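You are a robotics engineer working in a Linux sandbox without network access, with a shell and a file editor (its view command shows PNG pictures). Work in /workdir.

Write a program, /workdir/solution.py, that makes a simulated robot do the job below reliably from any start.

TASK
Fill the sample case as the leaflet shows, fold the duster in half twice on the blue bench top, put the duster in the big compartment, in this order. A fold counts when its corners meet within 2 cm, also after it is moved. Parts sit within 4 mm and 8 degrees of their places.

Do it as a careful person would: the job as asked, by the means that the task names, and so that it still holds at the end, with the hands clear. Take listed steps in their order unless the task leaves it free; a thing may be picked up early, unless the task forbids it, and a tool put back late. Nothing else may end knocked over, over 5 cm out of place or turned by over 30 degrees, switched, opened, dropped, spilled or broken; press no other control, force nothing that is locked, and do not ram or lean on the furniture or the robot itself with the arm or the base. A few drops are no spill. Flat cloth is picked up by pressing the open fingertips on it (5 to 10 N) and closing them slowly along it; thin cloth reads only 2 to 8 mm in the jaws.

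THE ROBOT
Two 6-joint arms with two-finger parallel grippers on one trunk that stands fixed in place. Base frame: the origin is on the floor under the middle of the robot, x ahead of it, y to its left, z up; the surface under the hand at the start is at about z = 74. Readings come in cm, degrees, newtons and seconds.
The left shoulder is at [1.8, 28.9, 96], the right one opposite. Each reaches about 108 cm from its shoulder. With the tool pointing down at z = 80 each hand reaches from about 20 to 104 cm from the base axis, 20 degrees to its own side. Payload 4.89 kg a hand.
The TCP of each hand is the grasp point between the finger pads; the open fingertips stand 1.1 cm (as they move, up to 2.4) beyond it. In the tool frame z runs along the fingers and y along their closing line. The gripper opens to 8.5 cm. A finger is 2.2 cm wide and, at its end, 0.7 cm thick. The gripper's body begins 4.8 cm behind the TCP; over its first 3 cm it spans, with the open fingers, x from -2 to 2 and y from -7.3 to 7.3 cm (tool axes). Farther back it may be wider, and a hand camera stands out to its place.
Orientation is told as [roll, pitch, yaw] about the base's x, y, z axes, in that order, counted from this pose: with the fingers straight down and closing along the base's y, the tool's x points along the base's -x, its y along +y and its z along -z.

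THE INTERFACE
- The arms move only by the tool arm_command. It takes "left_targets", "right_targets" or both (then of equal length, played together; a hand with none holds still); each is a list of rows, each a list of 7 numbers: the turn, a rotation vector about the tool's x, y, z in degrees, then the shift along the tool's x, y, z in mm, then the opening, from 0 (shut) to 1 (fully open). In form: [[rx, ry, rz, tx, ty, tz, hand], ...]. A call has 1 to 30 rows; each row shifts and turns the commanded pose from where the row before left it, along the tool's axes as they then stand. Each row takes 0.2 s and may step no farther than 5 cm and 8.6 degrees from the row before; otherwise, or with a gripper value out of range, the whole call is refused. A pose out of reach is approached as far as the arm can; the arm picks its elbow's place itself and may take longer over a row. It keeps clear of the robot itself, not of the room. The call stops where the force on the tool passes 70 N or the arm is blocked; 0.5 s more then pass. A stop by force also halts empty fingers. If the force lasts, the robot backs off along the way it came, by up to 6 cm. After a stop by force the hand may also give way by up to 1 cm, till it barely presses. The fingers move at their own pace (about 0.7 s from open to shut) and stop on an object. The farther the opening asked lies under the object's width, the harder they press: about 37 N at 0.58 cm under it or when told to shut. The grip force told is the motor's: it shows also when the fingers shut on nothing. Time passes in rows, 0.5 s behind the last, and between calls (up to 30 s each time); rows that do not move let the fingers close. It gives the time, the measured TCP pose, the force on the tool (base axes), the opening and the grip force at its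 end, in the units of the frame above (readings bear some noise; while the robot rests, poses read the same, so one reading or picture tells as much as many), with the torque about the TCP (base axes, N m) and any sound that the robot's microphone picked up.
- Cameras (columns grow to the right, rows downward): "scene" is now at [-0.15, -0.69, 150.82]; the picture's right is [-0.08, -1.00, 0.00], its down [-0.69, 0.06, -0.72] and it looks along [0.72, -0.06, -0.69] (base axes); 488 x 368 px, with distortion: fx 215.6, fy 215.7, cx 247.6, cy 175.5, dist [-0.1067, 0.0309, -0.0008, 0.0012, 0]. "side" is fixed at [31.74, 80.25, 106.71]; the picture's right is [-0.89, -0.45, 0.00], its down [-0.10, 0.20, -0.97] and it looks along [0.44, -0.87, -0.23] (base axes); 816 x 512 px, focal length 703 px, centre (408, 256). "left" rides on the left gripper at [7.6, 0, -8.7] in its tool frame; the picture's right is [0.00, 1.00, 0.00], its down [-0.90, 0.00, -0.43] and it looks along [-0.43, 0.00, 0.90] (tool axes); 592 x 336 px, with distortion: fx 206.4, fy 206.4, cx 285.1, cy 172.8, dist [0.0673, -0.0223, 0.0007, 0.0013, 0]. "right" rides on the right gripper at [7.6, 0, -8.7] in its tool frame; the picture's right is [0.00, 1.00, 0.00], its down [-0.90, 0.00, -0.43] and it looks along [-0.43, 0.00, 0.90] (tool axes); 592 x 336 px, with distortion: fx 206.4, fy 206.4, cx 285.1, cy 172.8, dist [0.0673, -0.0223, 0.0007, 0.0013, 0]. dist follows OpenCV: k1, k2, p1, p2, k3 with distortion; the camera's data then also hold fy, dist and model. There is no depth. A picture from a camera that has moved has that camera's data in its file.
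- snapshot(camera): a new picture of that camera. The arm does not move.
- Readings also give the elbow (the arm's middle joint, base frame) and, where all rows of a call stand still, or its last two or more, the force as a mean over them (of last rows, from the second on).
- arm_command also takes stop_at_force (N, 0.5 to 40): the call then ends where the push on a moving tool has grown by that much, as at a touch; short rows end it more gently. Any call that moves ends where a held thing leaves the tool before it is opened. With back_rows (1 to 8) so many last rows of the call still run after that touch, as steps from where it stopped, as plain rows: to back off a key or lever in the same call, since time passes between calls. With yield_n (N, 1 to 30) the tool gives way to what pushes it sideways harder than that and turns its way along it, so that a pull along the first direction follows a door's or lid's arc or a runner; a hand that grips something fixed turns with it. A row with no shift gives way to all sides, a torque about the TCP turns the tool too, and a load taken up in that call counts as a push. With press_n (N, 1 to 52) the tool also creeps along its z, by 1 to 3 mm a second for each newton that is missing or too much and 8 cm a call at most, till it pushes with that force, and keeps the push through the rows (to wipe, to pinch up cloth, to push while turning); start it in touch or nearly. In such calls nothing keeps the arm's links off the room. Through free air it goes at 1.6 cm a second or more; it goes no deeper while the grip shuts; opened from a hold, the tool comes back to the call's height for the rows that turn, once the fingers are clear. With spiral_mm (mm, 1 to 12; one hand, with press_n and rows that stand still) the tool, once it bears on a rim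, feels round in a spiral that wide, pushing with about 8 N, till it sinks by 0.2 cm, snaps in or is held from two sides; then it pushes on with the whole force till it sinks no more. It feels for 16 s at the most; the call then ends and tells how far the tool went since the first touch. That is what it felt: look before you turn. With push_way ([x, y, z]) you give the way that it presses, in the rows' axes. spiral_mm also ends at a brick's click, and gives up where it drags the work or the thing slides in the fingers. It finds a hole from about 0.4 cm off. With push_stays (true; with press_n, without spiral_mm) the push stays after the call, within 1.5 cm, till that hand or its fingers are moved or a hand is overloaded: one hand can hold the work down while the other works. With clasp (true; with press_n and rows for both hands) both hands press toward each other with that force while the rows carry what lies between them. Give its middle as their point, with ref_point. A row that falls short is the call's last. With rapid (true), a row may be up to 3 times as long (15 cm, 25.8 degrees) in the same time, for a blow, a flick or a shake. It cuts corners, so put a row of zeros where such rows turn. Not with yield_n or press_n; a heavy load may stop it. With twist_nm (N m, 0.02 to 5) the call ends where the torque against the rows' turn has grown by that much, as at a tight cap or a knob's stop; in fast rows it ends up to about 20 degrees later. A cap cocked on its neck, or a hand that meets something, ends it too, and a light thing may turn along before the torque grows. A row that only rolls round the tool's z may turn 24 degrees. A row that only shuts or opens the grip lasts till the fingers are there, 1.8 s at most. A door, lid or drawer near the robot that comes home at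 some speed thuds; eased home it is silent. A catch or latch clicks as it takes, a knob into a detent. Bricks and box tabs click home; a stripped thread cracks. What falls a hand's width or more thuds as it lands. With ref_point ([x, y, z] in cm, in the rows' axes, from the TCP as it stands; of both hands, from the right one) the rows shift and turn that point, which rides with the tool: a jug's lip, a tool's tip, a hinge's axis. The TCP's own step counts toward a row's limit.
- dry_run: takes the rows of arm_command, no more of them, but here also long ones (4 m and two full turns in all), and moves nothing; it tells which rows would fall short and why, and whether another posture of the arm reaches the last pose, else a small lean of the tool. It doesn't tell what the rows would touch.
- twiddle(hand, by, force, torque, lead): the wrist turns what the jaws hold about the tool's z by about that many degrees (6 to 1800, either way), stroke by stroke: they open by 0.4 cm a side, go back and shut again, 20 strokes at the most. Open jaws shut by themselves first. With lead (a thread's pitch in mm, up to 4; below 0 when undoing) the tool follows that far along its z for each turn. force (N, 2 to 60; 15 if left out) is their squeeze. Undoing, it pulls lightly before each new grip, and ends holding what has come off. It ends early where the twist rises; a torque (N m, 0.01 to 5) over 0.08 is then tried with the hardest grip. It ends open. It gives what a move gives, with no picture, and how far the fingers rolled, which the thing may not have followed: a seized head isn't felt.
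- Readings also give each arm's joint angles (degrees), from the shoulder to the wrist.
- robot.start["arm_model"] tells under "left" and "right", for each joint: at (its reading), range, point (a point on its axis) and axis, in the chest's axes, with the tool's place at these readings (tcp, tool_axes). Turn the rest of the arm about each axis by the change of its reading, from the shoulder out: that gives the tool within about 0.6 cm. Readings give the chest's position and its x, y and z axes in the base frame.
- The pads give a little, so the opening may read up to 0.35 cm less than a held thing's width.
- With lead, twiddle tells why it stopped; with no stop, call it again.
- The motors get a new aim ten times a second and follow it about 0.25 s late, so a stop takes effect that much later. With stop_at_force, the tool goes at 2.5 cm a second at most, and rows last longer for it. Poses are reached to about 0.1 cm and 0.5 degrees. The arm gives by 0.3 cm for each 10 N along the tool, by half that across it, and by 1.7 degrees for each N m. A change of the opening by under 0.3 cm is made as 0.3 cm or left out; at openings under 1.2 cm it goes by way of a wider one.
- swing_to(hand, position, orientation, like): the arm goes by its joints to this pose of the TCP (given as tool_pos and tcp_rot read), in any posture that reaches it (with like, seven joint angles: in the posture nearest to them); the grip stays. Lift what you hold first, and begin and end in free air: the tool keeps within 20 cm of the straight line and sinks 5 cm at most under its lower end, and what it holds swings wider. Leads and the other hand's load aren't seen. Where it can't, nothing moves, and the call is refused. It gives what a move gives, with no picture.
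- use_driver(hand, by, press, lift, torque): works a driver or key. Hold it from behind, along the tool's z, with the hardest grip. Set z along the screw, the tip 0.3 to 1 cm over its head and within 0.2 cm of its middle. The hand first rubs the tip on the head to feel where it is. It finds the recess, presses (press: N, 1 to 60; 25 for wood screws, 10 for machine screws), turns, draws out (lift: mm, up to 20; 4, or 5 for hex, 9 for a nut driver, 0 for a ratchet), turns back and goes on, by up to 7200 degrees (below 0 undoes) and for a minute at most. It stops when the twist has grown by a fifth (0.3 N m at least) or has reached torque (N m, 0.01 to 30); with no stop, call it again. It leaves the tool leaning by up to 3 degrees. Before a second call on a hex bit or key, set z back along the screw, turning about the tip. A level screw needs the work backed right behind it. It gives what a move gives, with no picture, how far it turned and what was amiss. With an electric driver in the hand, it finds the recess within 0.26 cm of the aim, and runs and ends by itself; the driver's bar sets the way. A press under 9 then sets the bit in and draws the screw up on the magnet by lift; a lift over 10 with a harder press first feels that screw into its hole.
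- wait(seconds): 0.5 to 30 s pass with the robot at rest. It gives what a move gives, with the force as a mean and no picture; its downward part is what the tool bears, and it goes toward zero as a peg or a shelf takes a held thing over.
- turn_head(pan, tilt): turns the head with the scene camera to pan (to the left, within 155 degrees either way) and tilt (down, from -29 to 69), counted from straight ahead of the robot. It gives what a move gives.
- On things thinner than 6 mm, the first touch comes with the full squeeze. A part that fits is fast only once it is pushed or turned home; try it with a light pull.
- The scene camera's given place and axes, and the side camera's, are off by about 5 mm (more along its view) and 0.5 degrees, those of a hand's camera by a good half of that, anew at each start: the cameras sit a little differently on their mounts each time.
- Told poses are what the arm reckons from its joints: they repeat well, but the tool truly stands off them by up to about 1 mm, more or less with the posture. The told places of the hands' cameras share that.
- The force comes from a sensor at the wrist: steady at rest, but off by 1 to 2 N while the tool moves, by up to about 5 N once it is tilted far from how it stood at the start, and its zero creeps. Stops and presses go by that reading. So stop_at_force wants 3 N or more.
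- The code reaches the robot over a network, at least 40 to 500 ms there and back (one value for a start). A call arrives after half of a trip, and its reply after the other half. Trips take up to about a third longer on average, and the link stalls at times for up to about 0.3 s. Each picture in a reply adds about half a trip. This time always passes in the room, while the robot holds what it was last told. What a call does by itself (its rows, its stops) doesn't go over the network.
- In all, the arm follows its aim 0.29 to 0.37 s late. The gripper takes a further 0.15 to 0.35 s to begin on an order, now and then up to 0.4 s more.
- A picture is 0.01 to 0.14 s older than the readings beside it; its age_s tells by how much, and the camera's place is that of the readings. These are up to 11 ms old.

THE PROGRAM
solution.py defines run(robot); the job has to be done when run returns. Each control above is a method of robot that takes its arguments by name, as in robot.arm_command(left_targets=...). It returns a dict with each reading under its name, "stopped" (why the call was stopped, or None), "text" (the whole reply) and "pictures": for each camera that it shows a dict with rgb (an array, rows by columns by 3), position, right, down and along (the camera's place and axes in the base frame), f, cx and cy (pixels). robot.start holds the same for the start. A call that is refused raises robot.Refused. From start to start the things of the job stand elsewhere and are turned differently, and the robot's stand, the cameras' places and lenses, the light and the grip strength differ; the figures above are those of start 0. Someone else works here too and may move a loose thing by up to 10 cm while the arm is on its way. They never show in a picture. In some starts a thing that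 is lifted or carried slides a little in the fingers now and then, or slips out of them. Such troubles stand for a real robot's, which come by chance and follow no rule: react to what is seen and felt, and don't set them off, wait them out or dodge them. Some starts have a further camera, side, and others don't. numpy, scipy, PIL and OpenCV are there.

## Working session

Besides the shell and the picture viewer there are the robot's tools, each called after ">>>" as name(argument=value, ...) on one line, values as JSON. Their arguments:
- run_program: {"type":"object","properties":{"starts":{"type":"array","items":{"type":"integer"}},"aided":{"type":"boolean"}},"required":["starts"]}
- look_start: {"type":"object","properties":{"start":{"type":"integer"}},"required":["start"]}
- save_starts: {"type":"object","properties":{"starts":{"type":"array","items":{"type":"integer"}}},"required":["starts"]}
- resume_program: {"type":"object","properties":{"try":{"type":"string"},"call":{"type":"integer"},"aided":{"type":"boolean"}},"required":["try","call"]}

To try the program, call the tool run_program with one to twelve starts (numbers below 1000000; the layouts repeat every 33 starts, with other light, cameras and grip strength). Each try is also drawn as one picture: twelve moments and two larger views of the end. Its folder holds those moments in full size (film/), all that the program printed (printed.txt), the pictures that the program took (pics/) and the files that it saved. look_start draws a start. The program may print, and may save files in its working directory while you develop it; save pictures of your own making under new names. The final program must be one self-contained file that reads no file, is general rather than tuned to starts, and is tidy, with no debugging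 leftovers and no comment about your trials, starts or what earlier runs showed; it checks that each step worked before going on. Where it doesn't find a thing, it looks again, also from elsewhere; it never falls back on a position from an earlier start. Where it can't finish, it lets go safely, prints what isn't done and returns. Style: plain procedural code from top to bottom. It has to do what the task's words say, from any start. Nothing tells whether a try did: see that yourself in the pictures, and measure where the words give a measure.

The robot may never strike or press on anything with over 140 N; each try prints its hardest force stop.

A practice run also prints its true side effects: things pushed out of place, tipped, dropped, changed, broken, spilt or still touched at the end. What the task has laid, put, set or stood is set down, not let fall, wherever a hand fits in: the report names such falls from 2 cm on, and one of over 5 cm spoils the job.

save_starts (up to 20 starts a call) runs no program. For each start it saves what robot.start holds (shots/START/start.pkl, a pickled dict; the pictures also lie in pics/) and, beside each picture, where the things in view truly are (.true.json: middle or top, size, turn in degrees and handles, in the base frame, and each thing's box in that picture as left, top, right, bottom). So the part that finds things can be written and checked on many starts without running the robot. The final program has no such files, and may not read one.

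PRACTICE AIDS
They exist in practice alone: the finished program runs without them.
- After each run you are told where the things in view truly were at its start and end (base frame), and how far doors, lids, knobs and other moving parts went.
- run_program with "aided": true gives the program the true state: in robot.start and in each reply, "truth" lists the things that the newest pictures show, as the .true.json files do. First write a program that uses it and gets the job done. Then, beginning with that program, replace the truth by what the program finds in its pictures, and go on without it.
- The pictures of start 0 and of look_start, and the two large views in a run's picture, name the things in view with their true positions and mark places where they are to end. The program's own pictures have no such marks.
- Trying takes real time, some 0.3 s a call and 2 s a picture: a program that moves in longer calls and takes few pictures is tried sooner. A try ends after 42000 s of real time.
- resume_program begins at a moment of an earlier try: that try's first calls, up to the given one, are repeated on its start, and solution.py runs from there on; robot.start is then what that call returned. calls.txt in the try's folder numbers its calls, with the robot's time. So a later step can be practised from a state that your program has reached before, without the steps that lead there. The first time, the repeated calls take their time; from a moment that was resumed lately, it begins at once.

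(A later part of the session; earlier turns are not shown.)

```bash
cd /workdir && cat dev/see.py
```

```text
def placed(frame, points):
    """Points given in a frame (x, y, yaw), in the base frame."""
    points = np.asarray(points, float)
    return frame[:2] + points[..., :1] * heading(frame[2]) + points[..., 1:2] * heading(frame[2] + 90)


def within(frame, points):
    """Points of the base frame, in a frame (x, y, yaw)."""
    return (np.asarray(points, float) - frame[:2]) @ np.stack([heading(frame[2]), heading(frame[2] + 90)], 1)


def raised(points, z):
    points = np.asarray(points, float)
    return np.concatenate([points, np.full_like(points[..., :1], z)], -1)


def rectangle(half):
    return np.array([[1, 1], [-1, 1], [-1, -1], [1, -1]]) * half


def sample(image, pixels):
    pixels = np.asarray(pixels, np.float32)
    return cv2.remap(image, pixels[..., 0], pixels[..., 1], cv2.INTER_LINEAR, borderValue=0)


def corrected(picture, error):
    """The picture with its camera shifted along and turned about the camera's own axes."""
    frame = np.stack([picture[k] for k in ('right', 'down', 'along')], 1)
    turned = frame @ Rotation.from_rotvec(error[3:], degrees=True).as_matrix()
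    return {**picture, 'position': picture['position'] + frame @ error[:3],
            'right': turned[:, 0], 'down': turned[:, 1], 'along': turned[:, 2]}


def balanced(picture, gain):
    """The picture with its colours balanced on the bench top; where that is out of view, by the given gain."""
    colours = plan_view(picture, picture['rgb'], (62, picture['position'][1] - 30), (40, 60), 0.5, BENCH)
    colours = colours.reshape(-1, 3).astype(np.float32)
    blue = colours[(colours[:, 2] > 1.3 * colours[:, 0]) & (colours[:, 2] > 1.15 * colours[:, 1]) & (colours[:, 2] > 80)]
    if len(blue) > 600:
        gain = np.float32(COLOUR['bench'] / np.median(blue, 0))
    colours = picture['rgb'] * gain
    shares = colours / np.maximum(colours.sum(-1, keepdims=True), 1)
    off = {}
    for name, colour in COLOUR.items():
        tones = np.float32([colour, np.minimum(colour, 255 * gain)])
        off[name] = np.minimum(*(np.hypot(shares[..., 0] - tone[0], shares[..., 1] - tone[1])
                                 for tone in tones / tones.sum(1, keepdims=True)))
    return {**picture, 'gain': gain, 'colours': colours, 'light': colours.mean(-1), 'off': off}


def past_fingers(picture, opening):
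    """Marks the pixels of a hand camera's picture that the fingers leave free."""
    rows, columns = np.indices(picture['rgb'].shape[:2])
    below = rows - picture['cy'] - 18
    shown = (below < 0) | (abs(columns - picture['cx']) > 28 + 9 * opening + 1.7 * below)
    shown[:5], shown[-5:], shown[:, :5], shown[:, -5:] = 0, 0, 0, 0
    return np.uint8(shown)


def look(camera):
    picture = corrected(call('snapshot', camera=camera)['pictures'][camera], state['error'][camera])
    picture = balanced(picture, state['gain'][camera])
    state['gain'][camera] = picture['gain']
    return {**picture, 'shown': past_fingers(picture, gap(camera)) if camera in HANDS else np.ones_like(picture['rgb'][..., 0])}


def likeness(picture, name):
    """How much each pixel has the colour of this thing, from 0 to 1."""
    off = dict(picture['off'])
    own = off.pop(name if name in off else 'white')
    dim, bright = {'white': (140, 205), 'remote': (140, 205), 'battery pack': (65, 115), 'foam': (65, 115),
                   'shaded white': (60, 220), 'shaded label': (30, 90)}.get(name, (30, 50))
    return (np.clip(0.5 + (np.min(list(off.values()), 0) - own) / 0.04, 0, 1)
            * np.clip((picture['light'] - dim) / (bright - dim), 0, 1))


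def find_edges(picture, like, ends, reach):
    """Looks across short lines (their ends in pixels, the thing on their right) for the thing's edge.

    Returns the pixels of the edge, and for which of the lines it was found.
    """
    middle, along = ends.mean(1), ends[:, 1] - ends[:, 0]
    outward = along[:, ::-1] * [1, -1] / np.maximum(np.linalg.norm(along, axis=1, keepdims=True), 1e-9)
    steps = np.arange(-reach - 2.5, reach + 2.6, 0.5)
    lines = middle[:, None] + steps[:, None] * outward[:, None]
    colours, inside = sample(picture['colours'], lines), sample(like, lines)
    slope = np.linalg.norm(colours[:, 7:-3] - colours[:, 3:-7], axis=-1)
    drop = inside[:, 1:-9] - inside[:, 9:-1]
    peak = (slope * np.clip(drop, 0, 0.4))[:, 1:-1].argmax(1) + 1
    k = np.arange(len(ends))
    before, top, after = (slope[k, peak + d] for d in (-1, 0, 1))
    offset = steps[peak + 5] + 0.25 * np.clip((after - before) / np.maximum(2 * top - before - after, 1e-6), -2, 2)
    in_view = ((lines > 1) & (lines < np.array(like.shape[::-1]) - 2)).all((1, 2))
    return middle + offset[:, None] * outward, in_view & (drop[k, peak] > 0.2) & (top > 15)


def edge_misses(ends, pixels):
    along = ends[:, 1] - ends[:, 0]
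    rel = pixels - ends.mean(1)
    return (rel[:, 0] * along[:, 1] - rel[:, 1] * along[:, 0]) / np.maximum(np.linalg.norm(along, axis=1), 1e-9)


def robust_fit(misses, x, scale):
    """Least squares that heeds wide misses little. The last misses, one for each unknown, are kept in full."""
    for _ in range(6):
        now = misses(x)
        slopes = np.stack([(misses(x + step) - now) / 1e-3 for step in np.eye(len(x)) * 1e-3], 1)
        weights = 1 / np.sqrt(1 + (now / scale) ** 2)
        weights[-len(x):] = 1
        x = x - np.linalg.lstsq(slopes * weights[:, None], now * weights, rcond=None)[0]
    return x


def cut_up(a, b, count):
    points = np.linspace(a, b, count + 1)
    return np.stack([points[:-1], points[1:]], 1)


# ---------------------------------------------------------------- the case

def pocket(name):
    half = COMPARTMENT if name == 'duster' else (np.array(SIZE[name][:2]) + PLAY) / 2
    return PLACE[name] + rectangle(half)


def foam_edges(empty):
    """The foam's edges round the big compartment and the empty pockets, as short lines in the case's frame."""
    lines = []
    for name in ('duster', *empty):
        corners = pocket(name)
        for k in (3, 0) if name == 'duster' else range(4):
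            a, b = corners[k], corners[(k + 1) % 4]
            lines.append(cut_up(a + 0.25 * unit(b - a), b - 0.25 * unit(b - a), max(4, int(np.linalg.norm(b - a) * 1.2))))
    return np.concatenate(lines)


def fit_case(pictures, case, empty, doubt=0.15):
    """Fits the case, and within the given doubt the camera's error, to the foam's edges.

    Returns the case, the error and the share of the edges in view that lie where they should.
    """
    lines = foam_edges(empty)
    likes = [likeness(picture, 'foam') for picture in pictures]

    def drawn(x):
        return [project(corrected(picture, x[3:]), raised(placed(case + x[:3], lines), FOAM)) for picture in pictures]

    def misses(x):
        return np.concatenate([edge_misses(ends[good], pixels[good]) for ends, (pixels, good) in zip(drawn(x), found)]
                              + [x[:3] / (0.4, 0.4, 0.8), x[3:] / doubt])

    x = np.zeros(9)
    for reach in (7, 3, 2):
        shown = [sample(picture['shown'], ends).all(1) for picture, ends in zip(pictures, drawn(x))]
        found = [find_edges(*given, reach) for given in zip(pictures, likes, drawn(x))]
        found = [(pixels, good & visible) for (pixels, good), visible in zip(found, shown)]
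        x = robust_fit(misses, x, reach / 4)
    return case + x[:3], x[3:], (abs(misses(x)[:-9]) < 0.8).sum() / max(sum(map(np.sum, shown)), 25)


def spot_case(picture):
    """The case's rough place, from the pattern of its foam, and how well that pattern fits."""
    cell, origin, half = 0.4, np.array([45.0, picture['position'][1] - 55]), 54
    grey = plan_view(picture, likeness(picture, 'foam') - np.float32(picture['colours'].max(-1) < 90), origin, (80, 110), cell, FOAM)
    best = (-1.0, None)
    for yaw in range(0, 360, 3):
        pattern = np.zeros((2 * half + 1,) * 2, np.float32)
        for corners, value in [(rectangle(CASE), -1), (rectangle(CASE - 0.7), 1)] + [(pocket(name), -1) for name in PLACE]:
            polygon = placed(np.array([0, 0, yaw]), corners)[:, ::-1] / cell + half
            cv2.fillConvexPoly(pattern, np.int32(polygon * 16), value, shift=4)
        _, score, _, at = cv2.minMaxLoc(cv2.filter2D(grey, -1, pattern / abs(pattern).sum(), borderType=cv2.BORDER_CONSTANT))
        if score > best[0]:
            best = score, np.array([*(origin + cell * np.array(at[::-1])), yaw])
    return best[::-1]


# ---------------------------------------------------------------- the parts
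# A part's pose is the middle of its underside, the bearing of its length, and the rise of its front end in degrees.

def part_axes(part):
    return Rotation.from_euler('yz', [-part[4], part[3]], degrees=True).as_matrix()


def in_hand(part):
    return part[2] > HOVER - 0.8


def shape(name, part):
    """The corners of what stands out of a part, in its own axes.

    That is a stick's body, the battery's label, and the remote's top face (in the hand, its body).
    """
    width, length, height = SIZE[name]
    if name == 'battery pack':
        return raised(rectangle(LABEL), height)
    if name == 'remote':
        return np.concatenate([raised(rectangle((length / 2, width / 2)), z) for z in ((height, 0) if in_hand(part) else (height,))])
    hidden = FOAM - FLOOR if abs(part[2] - FLOOR) < 0.2 and np.linalg.norm(within(state['case'], part[:2]) - PLACE[name]) < 1 else 0
    section = [(0, height - DOME) + heading(angle) * (width / 2, DOME) for angle in range(0, 181, 30)]
    section += [(-width / 2, hidden), (width / 2, hidden)]
    return np.array([(end * length / 2, *corner) for end in (1, -1) for corner in section])


def nudged(part, x):
    return part + [*(part_axes(part) @ x[:3]), *x[3:]]


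def outline(picture, name, part):
    """The part's outline in a picture, as short lines in the part's own axes."""
    corners = shape(name, part)
    pixels = project(picture, part[:3] + corners @ part_axes(part).T)
    hull = cv2.convexHull(np.float32(pixels), returnPoints=False).ravel()
    return np.concatenate([cut_up(corners[a], corners[b], int(np.clip(np.linalg.norm(pixels[a] - pixels[b]) / 3, 1, 8)))
                           for a, b in zip(hull, np.roll(hull, -1))])


def fit_part(picture, name, part, doubt, first=5):
    """Fits a part's pose to its outline; doubt is along, across and up, then in bearing and rise.

    Returns the pose and the share of the outline that lies where it should.
    """
    shade = {'white': 'shaded white'}
    if in_hand(part):
        shade.update({'battery pack': 'shaded label', 'remote': 'shaded white'})
    like = likeness(picture, shade.get(name, name))

    def drawn(x):
        moved = nudged(part, x[:5])
        return project(picture, moved[:3] + lines @ part_axes(moved).T)

    def misses(x):
        return np.concatenate([edge_misses(drawn(x)[good], pixels[good]) - x[5], x / (*doubt, 0.3)])

    fits = []
    for along in (0.0, -0.6, 0.6):
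        x = np.array([along, 0, 0, 0, 0, 0])
        for reach in (first, 3, 2):
            lines = outline(picture, name, nudged(part, x[:5]))
            pixels, good = find_edges(picture, like, drawn(x), reach)
            x = robust_fit(misses, x, reach / 3)
        fits.append((nudged(part, x[:5]), (abs(misses(x)[:-6]) < 1.0).sum() / len(lines)))
    return max(fits, key=lambda fit: fit[1] - abs(fit[0][4] - part[4]) / 100)


def distance_from(picture, name, part):
    """For each pixel, how many pixels it lies outside the part's outline."""
    outside = np.ones(picture['light'].shape, np.uint8)
    pixels = project(picture, part[:3] + shape(name, part) @ part_axes(part).T)
    cv2.fillConvexPoly(outside, cv2.convexHull(np.int32(pixels * 16)), 0, shift=4)
    return cv2.distanceTransform(outside, cv2.DIST_L2, 3)


def filled(picture, name, part):
    """The share of the part's outline that has the part's colour."""
    return cv2.mean(np.uint8(likeness(picture, name) > 0.5), np.uint8(distance_from(picture, name, part) == 0))[0]


def level_at(xy, name):
    """The height of what a part at this place lies on."""
    uv = within(state['case'], xy)
    if (abs(uv) > CASE).any():
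        return BENCH
    sunk = (abs(uv - PLACE['duster']) < COMPARTMENT).all() or np.linalg.norm(uv - PLACE[name]) < 0.5
    return FLOOR if sunk else FOAM


def spot_part(picture, name):
    """The part's pose if this picture shows it on the bench or on the case, else None."""
    masks = [cv2.morphologyEx(np.uint8(likeness(picture, tone) > 0.5), cv2.MORPH_CLOSE, np.ones((3, 3)))
             for tone in ((name, 'white') if name == 'battery pack' else (name,))]
    bench = likeness(picture, 'bench')
    width, length = 2 * LABEL[::-1] if name == 'battery pack' else SIZE[name][:2]
    height = SIZE[name][2] * (1.0 if name == 'battery pack' else 0.6)
    least = 0.55 if name == 'battery pack' else 0.4
    best = (least, None)
    for contour in [contour for mask in masks for contour in cv2.findContours(mask, cv2.RETR_LIST, cv2.CHAIN_APPROX_NONE)[0]]:
        if not 16 < len(contour) < 500:
            continue
        level = level_at(unproject(picture, contour, BENCH + height).mean(0), name)
        middle, sides, angle = cv2.minAreaRect(np.float32(unproject(picture, contour, level + height)))
        if not (0.45 * width < min(sides) < width + 1.6 and 0.7 * length < max(sides) < length + 2.0):
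            continue
        frame = np.array([*middle, angle + 90 * (sides[1] > sides[0])])
        ring = placed(frame, [heading(a) * (np.array(SIZE[name][1::-1]) / 2 + 2.0) for a in range(0, 360, 15)])
        on_bench = sample(bench, project(picture, raised(ring, BENCH))[None])[0] > 0.5
        on_case = (abs(within(state['case'], ring)) < CASE + 0.5).all(1)
        lettering = (abs(within(state['case'], middle) - PLACE['duster']) < (5.5, 1.6)).all() and name not in STICKS[:-1]
        if (on_bench | on_case).mean() < 0.5 or lettering or not (50 < middle[0] < 112 and abs(middle[1]) < 90):
            continue
        part, share = fit_part(picture, name, np.array([*middle, level, frame[2], 0.0]), (1, 1, 0.05, 10, 0.5))
        if DEBUG: print(name, part, share, filled(picture, name, part))
        if share > best[0] and filled(picture, name, part) > least:
            best = share, part
    return best[1]


def seat(name):
    """The part's pose in its pocket."""
    return np.array([*placed(state['case'], PLACE[name]), FLOOR, state['case'][2] + 90, 0.0])


def overflow(picture, name):
    """The cm2 of the part's colour that show outside of where the part would be seen if it sat in its pocket."""
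    pixel = (seat(name)[:3] - picture['position']) @ picture['along'] / picture['f']
    away = distance_from(picture, name, seat(name)) * pixel
    rim = (away > 0.12 + pixel) & (away < 1.0)
    for other in STICKS:
        if other != name:
            rim &= distance_from(picture, other, seat(other)) > 3
    return (likeness(picture, name)[rim] > 0.6).sum() * pixel ** 2


def lies_flat(picture, name):
    """Whether a picture from the side shows the part fully down in its pocket."""
    goal = seat(name)
    if name in STICKS:
        log('   check', filled(picture, name, goal), overflow(picture, name))
        return filled(picture, name, goal) > 0.45 and overflow(picture, name) < 0.12
    part, share = fit_part(picture, name, goal, (1, 1, 0.01, 5, 0.1))
    log('   check', share, within(goal[[0, 1, 3]], part[:2]), part[3] - goal[3])
    return share > 0.7 and (abs(within(goal[[0, 1, 3]], part[:2])) < (0.45, 0.3)).all() and abs(part[3] - goal[3]) < 3
```

```bash
cd /workdir && cat dev/parts.py; cat d.sh chk.py; ls runs/023 | head; cat dev/dbg.py | head -120
```

```text
# ---------------------------------------------------------------- surveying

def empty_pockets():
    return [name for name in PARTS if name not in state['seated']]


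def refit_case(picture, stress=()):
    """Brings the case's place up to date. Returns the picture as it fits the case, or None if the case is not there."""
    case, error, share = fit_case([picture], state['case'], empty_pockets() + list(stress))
    log('   case', case, share, error)
    if share < 0.5 or np.linalg.norm(case[:2] - state['case'][:2]) > 1.5:
        return None
    state['case'] = case
    return corrected(picture, error)


def survey(hand, y, x=69.0, z=112.0):
    """Looks down on the bench from high up, and notes where the case and the loose parts are."""
    park(OTHER[hand])
    travel(hand, leaning(hand, (x, y), z, 0.0, 8.0), opening=JAWS)
    picture = look(hand)
    if state['case'] is None or refit_case(picture) is None:
        case, score = spot_case(picture)
        case, _, share = fit_case([picture], case, empty_pockets())
        log('   spot case', case, score, share)
        if score > 0.45 and share > 0.6:
            state['case'] = case
    if state['case'] is not None:
        for name in empty_pockets():
            part = spot_part(picture, name)
            if part is not None:
                state['parts'][name] = part
    return picture


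def hand_for(y):
    return 'left' if y > 8 else 'right'


def find_case():
    state['case'], last = None, state['case']
    for y in ([] if last is None else [last[1]]) + [-10, 20, -40, 45, 5]:
        survey(hand_for(y), y)
        if state['case'] is not None:
            return True
    state['case'] = last
    return False


def find_part(name):
    for x, dy, z in ((69, -30, 112), (69, 0, 112), (82, -25, 102), (66, -25, 100), (80, 5, 100), (69, -55, 108), (69, 30, 108)):
        if name not in state['parts']:
            y = state['case'][1] + dy
            survey(hand_for(y), y, x, z)
    return state['parts'].get(name)


def calibrate(hand):
    """Finds how the hand's camera sits on its mount, from three views of the case."""
    park(OTHER[hand])
    target = np.array([min(state['case'][0], 78), np.clip(state['case'][1] * SIDE[hand], -10, 60) * SIDE[hand], BENCH])
    pictures = []
    for yaw, distance in ((-75, 30), (0, 42), (75, 30)):
        q = viewing(hand, target, yaw + bearing(target - shoulder(hand)) / 2, distance)
        if q is not None:
            travel(hand, q, opening=JAWS)
            pictures.append(look(hand))
    if pictures:
        case, error, share = fit_case(pictures, state['case'], empty_pockets(), 0.3)
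        log('calibrate', hand, len(pictures), case, error, share)
        if share > 0.7 and abs(error).max() < 1.5:
            state['case'], state['error'][hand] = case, state['error'][hand] + error


# ---------------------------------------------------------------- filling the case
# A hold is the place of a held part in the tool's axes and the tool's pitch against the part.

def hold_of(q, part):
    return axes(q).T @ (part[:3] - q[:3]), heading(q[3]) @ q[4:] - part[4]


def holding(hold, part):
    """The tool's pose that gives a held part this pose."""
    q = pose(part, part[2], part[3], heading(part[3]) * (hold[1] + part[4]))
    q[:3] -= axes(q) @ hold[0]
    return q


def held_part(hand, hold):
    q = where(hand)
    return np.array([*(q[:3] + axes(q) @ hold[0]), q[3], heading(q[3]) @ q[4:] - hold[1]])


def workable(hand, q):
    """Whether the hand can come down to this pose without its camera coming near the leaflet."""
    camera = q[:3] + axes(q) @ CAMERA
    return camera[0] < max(q[0] + 4.5, 101) and all(reachable(hand, p, 80.2) for p in (q, shifted(q, dz=3), drawn_back(q, 9)))


def grasp_yaws(hand, part, pitch, twist=0, roll=0):
    """The yaws with which the hand can take the part, the one that leaves the wrist most room first."""
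    poses = [tips_at(part, part[2], part[3] + twist + flip, 3.0, pitch, roll) for flip in (0, 180)]
    return [q[3] for q in sorted(poses, key=lambda q: abs(posture(hand, q)[4])) if workable(hand, q)]


def hover_shift(pitch):
    """How far beyond its pocket a part has to hover for the camera to see the pocket's near end."""
    return 1.6 if pitch < 15 else 0.0


def insertion(hand, name, pitch):
    """The yaw and the dip with which the hand can put the part in its pocket, or None."""
    for dip in (DIP, -DIP):
        for yaw in grasp_yaws(hand, seat(name), pitch):
            hover = tips_at(seat(name)[:2] + heading(yaw) * hover_shift(pitch), HOVER + 0.5, yaw, 1.2, pitch)
            entry = tips_at(seat(name), FOAM + 1.0, yaw, 1.2, pitch + dip)
            if pitch + dip < 37 and reachable(hand, hover, 80.2) and reachable(hand, entry, 80.2):
                return yaw, dip
    return None


def take(hand, name, part, yaw, pitch, roll=0, rise=0.15):
    """Looks at the part from close by, feels for the surface beside it and grips it. Returns the hold, or None."""
    width, length, _ = SIZE[name]
    twist = np.radians(abs(wrap(yaw - part[3], 180)))
    across_jaws = length if twist > 1 else width
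    opening = min(JAWS, length + 1.2 if twist > 1 else width / np.cos(twist) + 2.2 * np.tan(twist) + 1.6)
    park(OTHER[hand])
    travel(hand, drawn_back(tips_at(part, part[2], yaw, opening, pitch, roll), 9), opening=opening)
    seen = spot_part(look(hand), name)
    log('   seen', seen, 'for', part)
    state['parts'].pop(name, None)
    if seen is None:
        return None
    turn = wrap(seen[3] - part[3], 180)
    if np.linalg.norm(seen[:2] - part[:2]) > 2.0 or abs(turn) > 12:
        state['parts'][name] = seen
        return None
    q = tips_at(seen, seen[2], yaw + turn, opening, pitch, roll)
    go(hand, drawn_back(q, 3.5))
    go(hand, drawn_back(q, 0.5), stop_at_force=4)
    if where(hand)[2] < q[2] + 0.7:
        go(hand, shifted(q, dz=-1.1), step=0.25, stop_at_force=3.5)
    above = where(hand)[2] - q[2]
    log('   touch', above)
    if above > (0.45 if seen[2] == BENCH else 1.0):
        state['hindered'].add(name)
        go(hand, drawn_back(where(hand), 5))
        return None
    q = shifted(q, dz=above + rise + finger_length(across_jaws) - finger_length(opening))
    go(hand, q)
    jaws([hand], 0.0)
    log('   gap', gap(hand))
    if not across_jaws - 0.35 < gap(hand) < across_jaws + (0.6 if twist < 0.1 else 1.5):
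        let_go(hand, opening)
        return None
    return hold_of(where(hand), np.array([*seen[:2], seen[2] + above, q[3], 0.0]))


def let_go(hand, opening):
    jaws([hand], min(opening, JAWS))
    go(hand, shifted(where(hand), dz=3))


def carry(hand, hold, part):
    """Lifts the held part just over the case's rim and brings it to this pose. Returns whether it is still held."""
    width = gap(hand)
    now = held_part(hand, hold)
    height = CARRY if np.linalg.norm(part[:2] - now[:2]) > 3 else HOVER
    if not go(hand, shifted(where(hand), dz=max(height - now[2], 0))):
        go(hand, shifted(holding(hold, part), dz=height - part[2]), holding(hold, part), step=4.0)
    return gap(hand) > width - 0.5


def set_down(hand, hold, name, part):
    """Lays the held part on the bench in this pose, by touch."""
    if carry(hand, hold, part + [0, 0, HOVER - BENCH, 0, 0]):
        q = holding(hold, part)
        if not go(hand, shifted(q, dz=1.2), stop_at_force=4):
            go(hand, shifted(q, dz=-1.0), step=0.25, stop_at_force=3.5)
        state['parts'][name] = part
    let_go(hand, gap(hand) + 1.6)


def free_spot(near, suits, half=(5.5, 3.6)):
    """A pose for a part on a bare piece of the bench that suits the given test, or None."""
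    picture = survey(hand_for(state['case'][1] - 8), state['case'][1] - 8)
    bare = np.uint8((likeness(picture, 'bench') > 0.5) & (picture['light'] > 105)) * picture['shown']
    cloth = np.uint8(likeness(picture, 'yellow') > 0.5)
    cloth = cv2.dilate(cv2.erode(cloth, np.ones((9, 9))), np.ones((35, 35)))
    footprint = np.stack(np.meshgrid(*(np.linspace(-h, h, int(h * 3)) for h in half)), -1)
    spots = [np.array([x, state['case'][1] + dy, BENCH, yaw, 0.0])
             for x in range(66, 92, 2) for dy in range(-56, 42, 2) for yaw in range(0, 180, 30)]
    for spot in sorted(spots, key=lambda spot: np.linalg.norm(spot[:2] - near[0]) + np.linalg.norm(spot[:2] - near[1]) + spot[0]):
        points = placed(spot[[0, 1, 3]], footprint)
        if points[..., 0].min() > 61.5 and sample(bare, project(picture, raised(points, BENCH))).all():
            ways = np.linspace(near, [spot[:2]] * 2, 30)
            if not sample(cloth, project(picture, raised(ways, BENCH + 2))).any() and suits(spot):
                return spot
    return None


def rough_grasp(name, part):
    """Any way to take the part: the hand, its yaw, pitch and roll. None if there is none."""
    twists = (90, 0) if name in state['hindered'] else (0, 15, -15, 30, -30)
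    options = [(twist, pitch, roll) for twist in twists for pitch in range(-35, 36, 5) for roll in (0, 8, -8, 16, -16, 24, -24)]
    for twist, pitch, roll in sorted(options, key=lambda o: twists.index(o[0]) / 2 + abs(o[1]) / 25 + abs(o[2]) / 5):
        for hand in (hand_for(part[1]), OTHER[hand_for(part[1])]):
            for yaw in grasp_yaws(hand, part, pitch, twist, roll):
                return hand, yaw, pitch, roll
    return None


def relay(name, part, suits, half=(5.5, 3.6)):
    """Brings the part to a bare spot that suits the given test. Returns whether it got there."""
    grasp = rough_grasp(name, part)
    state['hindered'].discard(name)
    if grasp is None:
        state['parts'].pop(name, None)
        return False
    hand, yaw, pitch, roll = grasp
    twist = 90 * round(wrap(yaw - part[3], 180) / 90)
    spot = free_spot([part[:2], seat(name)[:2]], lambda spot: grasp_yaws(hand, spot, pitch, twist) and suits(spot), half)
    log('   relay', grasp, spot)
    hold = None if spot is None else take(hand, name, part, yaw, pitch, roll)
    if hold is None:
        return False
    if roll:
        hold = np.array([0, 0, finger_length(gap(hand)) + 0.5]), pitch
    set_down(hand, hold, name, np.array([*spot[:3], grasp_yaws(hand, spot, pitch, twist)[0], 0.0]))
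    if name in state['parts']:
        state['parts'][name] = spot
    return name in state['parts']


def set_upright(name):
    """Rolls a stick that lies on its side back onto its base, holding it by its ends."""
    def rollers(spot):
        return [(hand, yaw) for hand in HANDS[::-1] for yaw in grasp_yaws(hand, spot, 30, 90) if yaw in grasp_yaws(hand, spot, -40, 90)]

    part = find_part(name)
    if part is None or not relay(name, part, rollers, (7.0, 4.5)):
        return
    hand, yaw = rollers(state['parts'][name])[0]
    for first, last in ((-40, 30), (30, -40)):
        hold = take(hand, name, state['parts'][name], yaw, first)
        if hold is None:
            return
        middle = held_part(hand, hold) + [0, 0, 0.6, 0, 0]
        hold = hold_of(where(hand), middle)
        rolled = middle + [0, 0, 0, 0, last - first]
        go(hand, holding(hold, middle + [0, 0, 1.2, 0, 0]), holding(hold, rolled + [0, 0, 1.2, 0, 0]))
        go(hand, holding(hold, rolled), step=0.25, stop_at_force=3.5)
        let_go(hand, JAWS)
        part = np.array([*middle[:2], BENCH, yaw + 90, 0.0])
        yaws = grasp_yaws(hand, part, 0)
        if not yaws or take(hand, name, part, yaws[0], 0) is None:
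            return
        state['parts'][name] = np.array([*where(hand)[:2], BENCH, where(hand)[3], 0.0])
        upright = gap(hand) < ON_ITS_SIDE
        let_go(hand, 3.0)
        if upright:
            return


def dipped(goal, name, dip, inset, z, aside):
    """The part's pose with one end low at the height z, that end lying inset from its place in the pocket."""
    end = -np.sign(dip) * SIZE[name][1] / 2
    low = np.array([*placed(goal[[0, 1, 3]], (end - np.sign(end) * inset, aside)), z, goal[3], dip])
    return nudged(low, np.array([-end, 0, 0, 0, 0]))


def insert(hand, hold, name, yaw, dip):
    """Dips one end of the held part into its pocket, draws it against the pocket's end and levels it.

    Returns 'in', 'lost', or 'held' if the part has to be laid down and taken anew.
    """
    for aside in (0.0, 0.09, -0.09, 0.0):
        goal = seat(name)
        goal[3] = yaw + wrap(goal[3] - yaw, 180)
        if not carry(hand, hold, nudged(goal, np.array([hover_shift(hold[1]), 0, HOVER - FLOOR, 0, 0]))):
            return 'lost'
        picture = look(hand)
        picture['shown'] *= distance_from(picture, name, held_part(hand, hold)) > 12
        picture = refit_case(picture, [name] * 2)
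        if picture is None:
            return 'held'
        part, share = fit_part(picture, name, held_part(hand, hold), (0.5, 0.3, 0.15, 0.3, 2), 9)
        log('   in hand', part_axes(part).T @ (part[:3] - held_part(hand, hold)[:3]), (part - held_part(hand, hold))[3:], share, filled(picture, name, part))
        if share < 0.45 or abs(part[4]) > 10:
            return 'held'
        hold = hold_of(where(hand), part)
        goal = seat(name)
        goal[3] = yaw + wrap(goal[3] - yaw, 180)

        def aim(tilt, inset, z):
            return holding(hold, dipped(goal, name, tilt, inset, z, aside))

        go(hand, aim(dip, 0.4, FOAM + 1.4), aim(dip, 0.4, FOAM + 0.3))
        log('   entry', within(goal[[0, 1, 3]], where(hand)[:2]) - within(goal[[0, 1, 3]], aim(dip, 0.4, FOAM + 0.3)[:2]))
        stopped = go(hand, aim(dip, 0.4, FOAM - 0.45), step=0.25, stop_at_force=3.5)
        log('   dipped', within(goal[[0, 1, 3]], where(hand)[:2]) - within(goal[[0, 1, 3]], aim(dip, 0.4, FOAM + 0.3)[:2]), state['now'][hand + '_wrist_force'])
        if not stopped:
            go(hand, aim(dip, -0.03, FOAM - 0.45), aim(dip / 2, -0.06, FOAM - 0.4))
            log('   half', state['now'][hand + '_wrist_force'])
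            if not go(hand, aim(dip / 4, -0.06, FOAM - 0.4), aim(dip / 100, -0.06, FOAM - 0.3), step=0.2, stop_at_force=6):
                go(hand, aim(dip / 100, -0.03, FLOOR - 0.2), step=0.2, stop_at_force=3.5)
            log('   depth', FOAM - held_part(hand, hold)[2], held_part(hand, hold)[4], state['now'][hand + '_wrist_force'])
            if held_part(hand, hold)[2] < FOAM - 0.25:
                let_go(hand, SIZE[name][0] + 1.0)
                return 'in'
    return 'held'


def sits_well(hand, name, yaw):
    """Looks at the part's pocket from the side, where a part that is not fully down stands out."""
    views = [viewing(hand, seat(name)[:3], turn, 19, aside) for turn in (yaw, yaw + 180) for aside in (13, -13)]
    for q in sorted((q for q in views if q is not None), key=lambda q: abs(wrap(q[3] - yaw)) + q[0])[:2]:
        travel(hand, q)
        picture = look(hand)
        state['seated'].add(name)
        picture = refit_case(picture)
        state['seated'].discard(name)
        if picture is not None and lies_flat(picture, name):
            return True
    return False


def press_home(hand, name, yaw, pitch):
    """Presses lightly with the shut fingers on both ends of a part that lies in its pocket."""
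    for end in (1, -1):
        xy = seat(name)[:2] + end * heading(yaw) * (SIZE[name][1] / 2 - 1.3)
        q = tips_at(xy, FLOOR + SIZE[name][2], yaw, 0.0, pitch)
        if reachable(hand, q):
            travel(hand, shifted(q, dz=6), shifted(q, dz=1.3), opening=0.0)
            go(hand, shifted(q, dz=-0.4), step=0.3, stop_at_force=7)
            log('   pressed', where(hand)[2] - q[2], state['now'][hand + '_wrist_force'])
            go(hand, shifted(q, dz=3), opening=3.0)


def route(name, part):
    """The hand and its pitch that take the part from this pose straight to its pocket, or None."""
    for pitch in (0, 5, 10, -5, 15, -10, 20, -15, 25, -20, -25, 30):
        for hand in HANDS[::-1]:
            if grasp_yaws(hand, part, pitch) and insertion(hand, name, pitch):
                return hand, pitch
    return None


def put_in(name, part):
    """One go at bringing a part to its pocket. Returns whether it sits there."""
    log(name, part, '#%d' % state.get('n', 0), state['now']['time_s'])
    way = route(name, part) if part[2] < BENCH + 0.3 and name not in state['hindered'] else None
    if way is None:
        relay(name, part, lambda spot: route(name, spot))
        return False
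    hand, pitch = way
    log('   way', way, insertion(hand, name, pitch))
    rise = 0.55 - 0.004 * abs(pitch) if name in STICKS else 0.7
    hold = take(hand, name, part, grasp_yaws(hand, part, pitch)[0], pitch, rise=rise)
    if hold is None:
        return False
    origin = held_part(hand, hold)
    if name in STICKS and gap(hand) > ON_ITS_SIDE:
        let_go(hand, 3.0)
        state['parts'][name] = origin
        set_upright(name)
        return False
    yaw, dip = insertion(hand, name, pitch)
    outcome = insert(hand, hold, name, yaw, dip)
    log('   outcome', outcome)
    if outcome == 'held':
        set_down(hand, hold, name, origin)
        find_case()
    if outcome != 'in':
        return False
    if sits_well(hand, name, yaw):
        return True
    press_home(hand, name, yaw, pitch)
    return sits_well(hand, name, yaw)


def check_parts():
    """Looks over the whole case, and forgets the parts that do not show in their pockets."""
    picture = refit_case(survey(hand_for(state['case'][1]), state['case'][1], z=104))
    if picture is not None:
        log('final', [round(filled(picture, name, seat(name)), 2) for name in PARTS])
        state['seated'] = {name for name in state['seated'] if filled(picture, name, seat(name)) > 0.3}
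#!/bin/bash
cd /workdir; cat dev/const.py dev/core.py dev/see.py dev/parts.py dev/clsee.py dev/cloth.py dev/main.py dev/dbg.py dev/${1:-wrap}.py > solution.py; python3 -m py_compile solution.py && date
import ast,builtins,sys
src=open(sys.argv[1] if len(sys.argv)>1 else '/workdir/solution.py').read()
t=ast.parse(src)
defined=set(dir(builtins)); top=set()
for n in ast.walk(t):
    if isinstance(n,(ast.FunctionDef,ast.ClassDef)): defined.add(n.name)
    elif isinstance(n,ast.Name) and isinstance(n.ctx,ast.Store): defined.add(n.id)
    elif isinstance(n,ast.arg): defined.add(n.arg)
    elif isinstance(n,ast.alias): defined.add((n.asname or n.name).split('.')[0])
    elif isinstance(n,ast.ExceptHandler) and n.name: defined.add(n.name)
used={n.id for n in ast.walk(t) if isinstance(n,ast.Name) and isinstance(n.ctx,ast.Load)}
print('undefined',used-defined)
for n in t.body:
    if isinstance(n,ast.FunctionDef):
        top.add(n.name)
        st={m.id for m in ast.walk(n) if isinstance(m,ast.Name) and isinstance(m.ctx,ast.Store)}|{m.arg for m in ast.walk(n) if isinstance(m,ast.arg)}
        ld={m.id for m in ast.walk(n) if isinstance(m,ast.Name) and isinstance(m.ctx,ast.Load)}
        if st-ld-{'_'}: print('unused in',n.name,st-ld-{'_'})
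    elif isinstance(n,ast.Assign): top|={m.id for m in ast.walk(n) if isinstance(m,ast.Name) and isinstance(m.ctx,ast.Store)}
print('unused',top-used-{'run'}); print('longest line',max(map(len,src.splitlines())),'lines',len(src.splitlines()))

import pickle, time, os
T0 = time.time()
def log(*a):
    with open('log.txt', 'a') as f:
        print(*[np.round(x, 2).tolist() if isinstance(x, (np.ndarray, float)) else x for x in a], file=f)
def truth(name):
    return [t for t in state['now'].get('truth') or [] if t['name'] == name]
def duster():
    t = truth('duster'); return t[0] if t else None
def tcorners():
    return np.array(duster()['own_corners'])
def rep(tag, *hands):
    st = state['now']; d = duster()
    log(tag, '#%d' % state.get('n', 0), 't', st['time_s'], 'real', int(time.time() - T0), *[x for h in hands for x in (h[0], np.round(where(h), 1), 'F', st[h + '_wrist_force'], 'gap', gap(h))], (st['stopped'] or '')[:20], d and (d['own_corners'], d['lies_open'], d.get('top_z')))
_call = call
LIMIT = [900, 4000]
class OutOfTime(Exception): pass
def call(name, **kw):
    if state['now']['time_s'] > LIMIT[0] or time.time() - T0 > LIMIT[1]: raise OutOfTime()
    r = _call(name, **kw)
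    state['n'] = state.get('n', 0) + 1
    if name == 'snapshot':
        pickle.dump({'pic': r['pictures'][kw['camera']], 'now': {k: v for k, v in state['now'].items() if k not in ('pictures', 'text', 'arm_model')}, 'error': {k: v.copy() for k, v in state['error'].items()}, 'front': state.get('front'), 'case': state['case']}, open('s%03d_%s.pkl' % (state['n'], kw['camera']), 'wb'))
    if r.get('stopped') and 'as much as was asked' not in r['stopped']: log('   stopped:', r['stopped'][:100].replace('the force on the tool changed by as much as was asked','touch').split(';')[0])
    return r
DEBUG = 0
def init(robot):
    state.update(robot=robot, now=dict(robot.start), case=None, parts={}, seated=set(), hindered=set(),
                 error={h: np.zeros(6) for h in (*HANDS, 'scene')}, gain={h: np.ones(3, np.float32) for h in (*HANDS, 'scene')})
    state['opening'] = {h: (robot.start[h + '_finger_gap'] if robot.start[h + '_grip_force'] < 5 else 0) for h in HANDS}ls: cannot access 'runs/023': No such file or directory
```

```bash
cd /workdir && ls runs | tail -40; ls runs | wc -l; du -sh runs; df -h . | tail -1; nproc; cat dev/wrap.py; cat tl.py; cat lg.py
```

```text
020_start118
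020_start121
020_start122
020_start125
021_start132
021_start136
021_start137
021_start140
021_start144
021_start153
021_start156
021_start159
021_start160
021_start161
021_start163
021_start164
022_start165
022_start167
022_start169
022_start171
022_start172
022_start173
022_start174
022_start175
022_start181
022_start182
022_start183
022_start185
023_start198
023_start200
023_start202
023_start204
023_start205
023_start206
023_start207
023_start208
023_start214
023_start215
023_start223
023_start228
167
7.8G	runs
/dev/vda        252G  9.4G   72G  12% /
2

def fit(outline, folds):
    log('== box', folds, *boxed(outline))
    C = tcorners() if duster() else np.zeros((4, 3))
    if folds: log('== fit', np.array(fold_measures(outline)), np.array([np.linalg.norm((C[a] - C[b])[:2]) for a, b in ((0, 1), (2, 3), (1, 2), (3, 0), (0, 2), (1, 3))]), np.ptp(C[:, 2]))
_run = run
def run(robot):
    LIMIT[:] = (1300, 8000)
    try:
        _run(robot)
    except OutOfTime:
        log('out of time')
import sys,re
for r in sys.argv[1:]:
    out=[]
    for l in open(f'runs/{r}/log.txt'):
        w=l.split()
        if l.startswith('zone'): out.append('[%s %s front %s %s]'%(w[1],w[2],w[3],''))
        elif l.startswith('== attempt'): out.append('\n  A%s/%s'%(w[2],w[3]))
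        elif l.startswith('== box'): out.append('box'+re.findall(r'\[.*?\]',l)[1].replace(' ','')+w[-1])
        elif l.startswith('=='): out.append(' '.join(w[1:]))
        elif w[0] in('pinched','taken'): out.append(w[0][0]+w[1]+'('+','.join(re.findall(r'gap ([\d.]+)',l))+')')
        elif w[0]=='side': out.append('side' if w[1]=='True' else '')
        elif w[0]=='brought': out.append(''.join('!' for g in re.findall(r'gap ([\d.]+)',l) if float(g)<0.04))
        elif w[0]=='look': out.append('L'+w[1][1:])
        elif w[0]=='excess': out.append('e%.1f'%float(w[-1]))
        elif w[0]=='tail': out.append('d%.1f'%float(w[-1]))
        elif w[0]=='edge': out.append('edge'+''.join(w[1:]))
        elif w[0]=='below' and w[1][0]!='#': out.append('below')
        elif w[0]=='slid': out.append('slid')
        elif w[0]=='released': out.append('R'+w[1][1:])
        elif w[0]=='taut': out.append('taut%.1f/%.1f'%(float(w[1]),float(w[3])))
        elif w[0]=='stopped:': out.append('STOP '+' '.join(w[4:14]))
    print(r,' '.join(o for o in out if o))
import sys,re
# compact log: lg.py run [from to]
lo,hi=(int(sys.argv[2]),int(sys.argv[3])) if len(sys.argv)>2 else (0,9999); n=0
for l in open(f'runs/{sys.argv[1]}/log.txt'):
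    m=re.search(r'#(\d+)',l)
    if m: n=int(m[1])
    if not lo<=n<=hi: continue
    l=re.sub(r' t [\d.]+ real \d+','',l.rstrip()); l=re.sub(r'F \[.*?\] ','',l)
    if l.startswith('look'): l=re.sub(r' [lr] \[.*?\] gap [\d.]+','',l)
    print(l.replace(', ',',').replace('  ',' ')[:260])
```

```bash
cd /workdir && python3 tl.py 023_start215; python3 lg.py 023_start215 | head -70; cat runs/023_start215/calls.txt | sed -n 15,60p | cut -c1-200
```

```text
023_start215 L20 L22 [left 14.87 front 62.95 ] L27 
  A0/0 box[20.17,12.29]0.7 p#31(0.25) e4.5 e4.0 e2.6 e0.3 d3.7 t#45(0.25) e2.0 R52 swap e10.3 e4.1 e3.6 e4.0 e-0.7 d2.6 t#69(0.19) e3.6 e2.1 e1.3 e-0.2 R82 d3.1 t#86(0.28) e-1.6 e1.9 e1.1 e-0.5 R101 spread 0 True 170.4 L105 
  A0/0 box[29.93,26.66]0.52 STOP 2 (left hand): the held thing left the tool p#109(0.0) side R112 spread 0 False 192.3 L115 
  A0/0 box[29.82,26.65]0.52 p#119(0.0) side R122 spread 0 False 209.9 L125 
  A0/0 box[29.92,26.41]0.52 p#129(0.0) side R132 spread 0 False 229.4 L135 
  A0/0 box[29.91,26.39]0.52 STOP 2 (left hand): the held thing left the tool p#139(0.0) side R142 spread 0 False 246.5 L145 
  A0/0 box[38.15,20.66]0.51 p#149(0.0) side R152 spread 0 False 264.4 L155 
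  A0/0 box[30.1,26.11]0.52 p#159(0.0) side R162 spread 0 False 284.5 L165 
  A0/0 box[30.05,26.12]0.52 p#169(0.28) side
  spot case [81.95,-0.49,92.93] 0.75 1.0
calibrate left 3 [82.13,-0.58,92.64] [0.1,0.44,-0.19,0.07,0.39,0.01] 0.99
calibrate right 3 [82.18,-0.47,93.01] [-0.12,-0.09,-0.16,-0.47,0.15,0.06] 1.0
left over ['red','orange','yellow','green','blue','purple','pink','white','battery pack','remote'] 35.1 140
look #20 ([[80.0,37.7,74.8],[88.0,36.0,74.1],[99.7,33.8,74.4],[81.5,37.3,75.5]],0.21,79.9)
look #22 ([[80.0,37.7,74.8],[88.0,36.0,74.1],[99.7,33.8,74.4],[81.5,37.3,75.5]],0.21,79.9)
head [0.3,-0.89,0.0] 1.0 [0.29,-0.89,0.01]
zone left 14.87 62.95
look #27 ([[80.0,37.7,74.8],[88.0,36.0,74.1],[99.7,33.8,74.4],[81.5,37.3,75.5]],0.21,79.9)
== attempt 0 0
== box 0 [88.84,31.95,153.65] [20.17,12.29] 0.7
pinched #31 l [90.2,28.4,81.5,-36.7,0.1,-0.2] gap 0.25 ([[81.0,38.5,74.3],[88.9,36.4,74.1],[101.8,29.9,74.4],[82.4,38.5,74.6]],0.21,81.2)
  side False
brought #33 l [56.9,28.8,116.4,-89.9,-0.1,0.2] gap 0.19 ([[49.7,27.8,89.0],[55.1,33.2,102.3],[56.9,20.9,104.0],[53.6,30.4,91.7]],0.14,116.1)
  most 29
brought #34 l [75.1,28.7,82.4,-90.3,0.2,0.2] gap 0.19 ([[60.4,30.8,63.5],[66.0,35.1,74.3],[70.6,19.5,74.1],[62.0,32.8,67.0]],0.27,82.1)
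head #35 ([[61.2,30.7,63.5],[65.9,35.1,74.3],[70.9,19.5,74.1],[62.5,32.8,67.1]],0.26,82.1)
  excess 12 4.55
brought #36 l [78.8,28.9,82.4,-89.7,-0.1,-0.3] gap 0.19 ([[60.9,30.3,66.5],[69.7,35.5,74.5],[76.4,18.4,74.1],[61.9,33.1,69.8]],0.31,82.1)
head #37 ([[60.2,30.4,66.7],[69.7,35.5,74.5],[76.4,18.4,74.1],[61.9,33.1,69.8]],0.32,82.1)
  excess 15.94 3.95
brought #38 l [82.1,28.8,82.4,-90.2,0.1,0.2] gap 0.19 ([[59.0,30.3,71.0],[73.1,35.7,74.5],[81.6,18.3,74.1],[61.7,33.2,73.3]],0.35,82.0)
head #39 ([[59.2,30.3,70.8],[73.1,35.7,74.5],[81.6,18.3,74.1],[61.7,33.2,73.3]],0.35,82.0)
  excess 19.08 2.63
brought #40 l [84.0,28.9,82.4,-90.2,0.1,-0.3] gap 0.19 ([[59.8,30.3,73.1],[74.9,35.6,74.5],[83.2,18.2,74.1],[63.4,33.1,74.1]],0.36,82.1)
head #41 ([[59.8,30.3,73.1],[74.9,35.6,74.5],[83.2,18.2,74.1],[63.4,33.1,74.1]],0.36,82.0)
  excess 21.05 0.35
head #42 ([[59.8,30.3,73.1],[74.9,35.6,74.5],[83.2,18.2,74.1],[63.4,33.1,74.1]],0.36,82.0)
  tail [58.79,29.38] angle 73 inward -10 [8.0,8.4] depth 3.66
scooped #44 r [62.4,28.1,77.8,106.7,54.3,33.5] gap 6.51 ([[59.9,30.3,75.5],[74.9,35.6,74.5],[83.2,18.2,74.1],[63.4,33.1,74.1]],0.36,82.1)
taken #45 r [60.4,27.8,75.4,106.8,54.6,33.6] gap 0.25 ([[59.9,30.4,75.9],[74.9,35.6,74.5],[83.2,18.2,74.1],[63.4,33.2,74.1]],0.37,82.1)
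  half 11.25
brought #47 l [56.8,45.9,107.3,-89.6,0.1,-25.0] gap 0.19 r [56.8,21.1,106.9,89.8,0.5,40.1] gap 0.19 ([[56.8,23.6,108.0],[52.9,43.5,93.5],[60.1,39.1,95.5],[54.8,34.4,84.2]],0.17,108.0)
brought #48 l [75.0,46.1,82.1,-89.9,-0.1,-24.9] gap 0.19 r [74.9,21.1,81.8,90.3,-0.2,40.2] gap 0.19 ([[74.9,23.6,83.0],[65.9,45.4,74.4],[72.5,38.6,74.1],[59.8,35.5,70.8]],0.36,83.0)
  excess 12 2.03
released #52 l [75.0,49.6,87.1,-89.8,0.1,-25.1] gap 4.5 ([[75.0,23.5,83.0],[66.4,44.7,74.7],[72.5,37.7,74.1],[60.9,35.0,69.8]],0.41,83.0)
== swap
brought #55 r [55.8,28.9,116.1,90.0,29.9,-0.1] gap 0.19 ([[56.2,31.6,115.4],[55.1,35.0,87.7],[50.4,22.6,86.2],[53.0,22.1,91.2]],0.13,115.5)
  most 23
brought #56 r [75.1,27.7,82.2,90.2,0.0,29.9] gap 0.19 ([[75.1,30.3,82.9],[62.8,38.0,62.6],[64.2,24.9,51.2],[65.3,30.7,64.6]],0.23,82.9)
head #57 ([[75.1,30.3,82.8],[63.4,37.7,62.6],[63.3,25.5,50.9],[65.1,30.8,64.5]],0.23,82.8)
  excess 12 10.31
brought #58 r [84.7,27.6,82.7,99.8,32.6,31.8] gap 0.19 ([[84.3,30.2,83.3],[66.8,43.0,74.1],[60.6,25.3,62.8],[65.6,31.4,74.1]],0.51,83.3)
head #59 ([[84.3,30.2,83.3],[66.8,43.0,74.1],[60.5,25.2,62.8],[65.6,31.4,74.1]],0.51,83.3)
  excess 23.72 4.07
brought #60 r [84.7,27.7,87.4,99.9,32.5,31.8] gap 0.19 ([[84.3,30.3,87.9],[69.8,43.1,74.1],[60.8,25.6,64.5],[68.5,31.1,74.1]],0.52,87.9)
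head #61 ([[84.3,30.3,87.9],[69.8,43.1,74.1],[61.2,25.6,64.4],[68.5,31.1,74.1]],0.52,87.9)
  excess 27.01 3.59
brought #62 r [84.7,27.7,91.3,99.7,32.6,32.1] gap 0.19 ([[84.3,30.3,91.9],[74.3,43.3,74.1],[61.3,24.9,67.1],[72.6,31.2,74.1]],0.52,91.9)
head #63 ([[84.3,30.3,91.9],[74.3,43.3,74.1],[60.2,24.9,67.3],[72.6,31.2,74.1]],0.52,91.9)
  excess 29.71 3.95
brought #64 r [84.8,27.5,95.6,101.8,31.4,37.1] gap 0.19 ([[84.3,30.1,96.4],[79.9,42.9,74.1],[60.3,25.1,73.9],[78.9,31.4,74.1]],0.47,96.4)
head #65 ([[84.3,30.1,96.4],[79.9,42.9,74.1],[60.3,25.1,74.0],[78.9,31.4,74.1]],0.46,96.4)
  excess 32.84 -0.73
head #66 ([[84.3,30.1,96.4],[79.9,42.9,74.1],[60.3,25.1,74.0],[78.9,31.4,74.1]],0.47,96.4)
  tail [59.81,24.52] angle 78 inward 9 [14.0,11.6] depth 2.64
scooped #68 l [62.6,25.1,77.8,-95.8,59.2,-11.9] gap 6.48 ([[84.2,30.1,96.4],[79.9,42.9,74.1],[60.6,25.1,75.5],[78.9,31.4,74.1]],0.46,96.4)
taken #69 l [60.5,25.3,75.6,-95.8,59.9,-11.9] gap 0.19 ([[84.2,30.1,96.4],[80.0,42.9,74.1],[60.7,25.1,75.5],[79.0,31.5,74.1]],0.46,96.4)
  half 14.5
brought #71 r [56.9,18.4,107.2,89.9,-0.1,24.9] gap 0.19 l [57.0,49.9,106.7,-89.9,0.1,-39.8] gap 0.19 ([[56.9,21.1,107.7],[61.6,34.7,82.8],[57.0,49.7,106.5],[59.1,31.8,85.2]],0.25,107.7)
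  most 29
brought #72 r [75.0,18.4,82.2,89.7,0.2,25.2] gap 0.19 l [75.0,49.8,82.0,-90.0,-0.1,-40.1] gap 0.19 ([[75.0,21.1,82.7],[61.8,33.6,66.1],[75.0,49.6,81.8],[61.7,30.9,67.6]],0.38,82.7)
head #73 ([[75.0,21.1,82.7],[61.5,33.6,66.2],[75.0,49.6,81.8],[61.5,30.9,67.6]],0.38,82.7)
  excess 12 3.59
brought #74 r [77.7,18.4,82.2,90.2,-0.1,25.1] gap 0.19 l [77.6,49.9,81.8,-90.2,0.0,-40.1] gap 0.19 ([[77.7,21.0,82.7],[61.3,33.5,69.1],[77.6,49.7,81.6],[60.2,31.0,70.9]],0.43,82.7)
head #75 ([[77.7,21.0,82.6],[60.7,33.5,69.3],[77.6,49.7,81.6],[60.2,31.0,71.0]],0.43,82.6)
  excess 14.69 2.15
brought #76 r [79.2,18.4,82.2,90.1,-0.1,25.0] gap 0.19 l [79.3,49.9,81.9,-90.3,0.0,-40.1] gap 0.19 ([[79.3,21.1,82.6],[60.1,33.6,71.5],[79.3,49.7,81.6],[60.5,31.0,73.4]],0.45,82.6)
head #77 ([[79.3,21.1,82.6],[60.1,33.6,71.5],[79.3,49.7,81.6],[60.5,31.0,73.4]],0.45,82.6)
  excess 16.31 1.31
15 32.3 s snapshot
16 35.1 s arm_command
17 35.2 s snapshot
18 39.2 s arm_command
19 42.2 s arm_command
20 42.3 s snapshot
21 45.0 s arm_command
22 45.0 s snapshot
23 47.4 s arm_command
24 47.5 s snapshot
25 47.7 s snapshot
26 51.0 s arm_command
27 51.1 s snapshot
28 54.1 s arm_command
29 55.3 s arm_command
30 59.2 s arm_command
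31 61.1 s arm_command
32 62.0 s arm_command
33 65.1 s arm_command
34 68.6 s arm_command
35 68.7 s snapshot
36 70.0 s arm_command
37 70.0 s snapshot
38 71.1 s arm_command
39 71.2 s snapshot
40 72.3 s arm_command
41 72.3 s snapshot
42 72.6 s snapshot
43 77.7 s arm_command
44 80.7 s arm_command
45 84.0 s arm_command
46 84.9 s arm_command
47 87.8 s arm_command
48 90.7 s arm_command
49 90.8 s snapshot
50 91.9 s arm_command
51 93.4 s arm_command
52 94.5 s arm_command
53 97.8 s arm_command
54 98.7 s arm_command
55 101.6 s arm_command
56 105.5 s arm_command
57 105.6 s snapshot
58 107.7 s arm_command
59 107.8 s snapshot
60 109.0 s arm_commandException ignored on flushing sys.stdout:
BrokenPipeError: [Errno 32] Broken pipe
```

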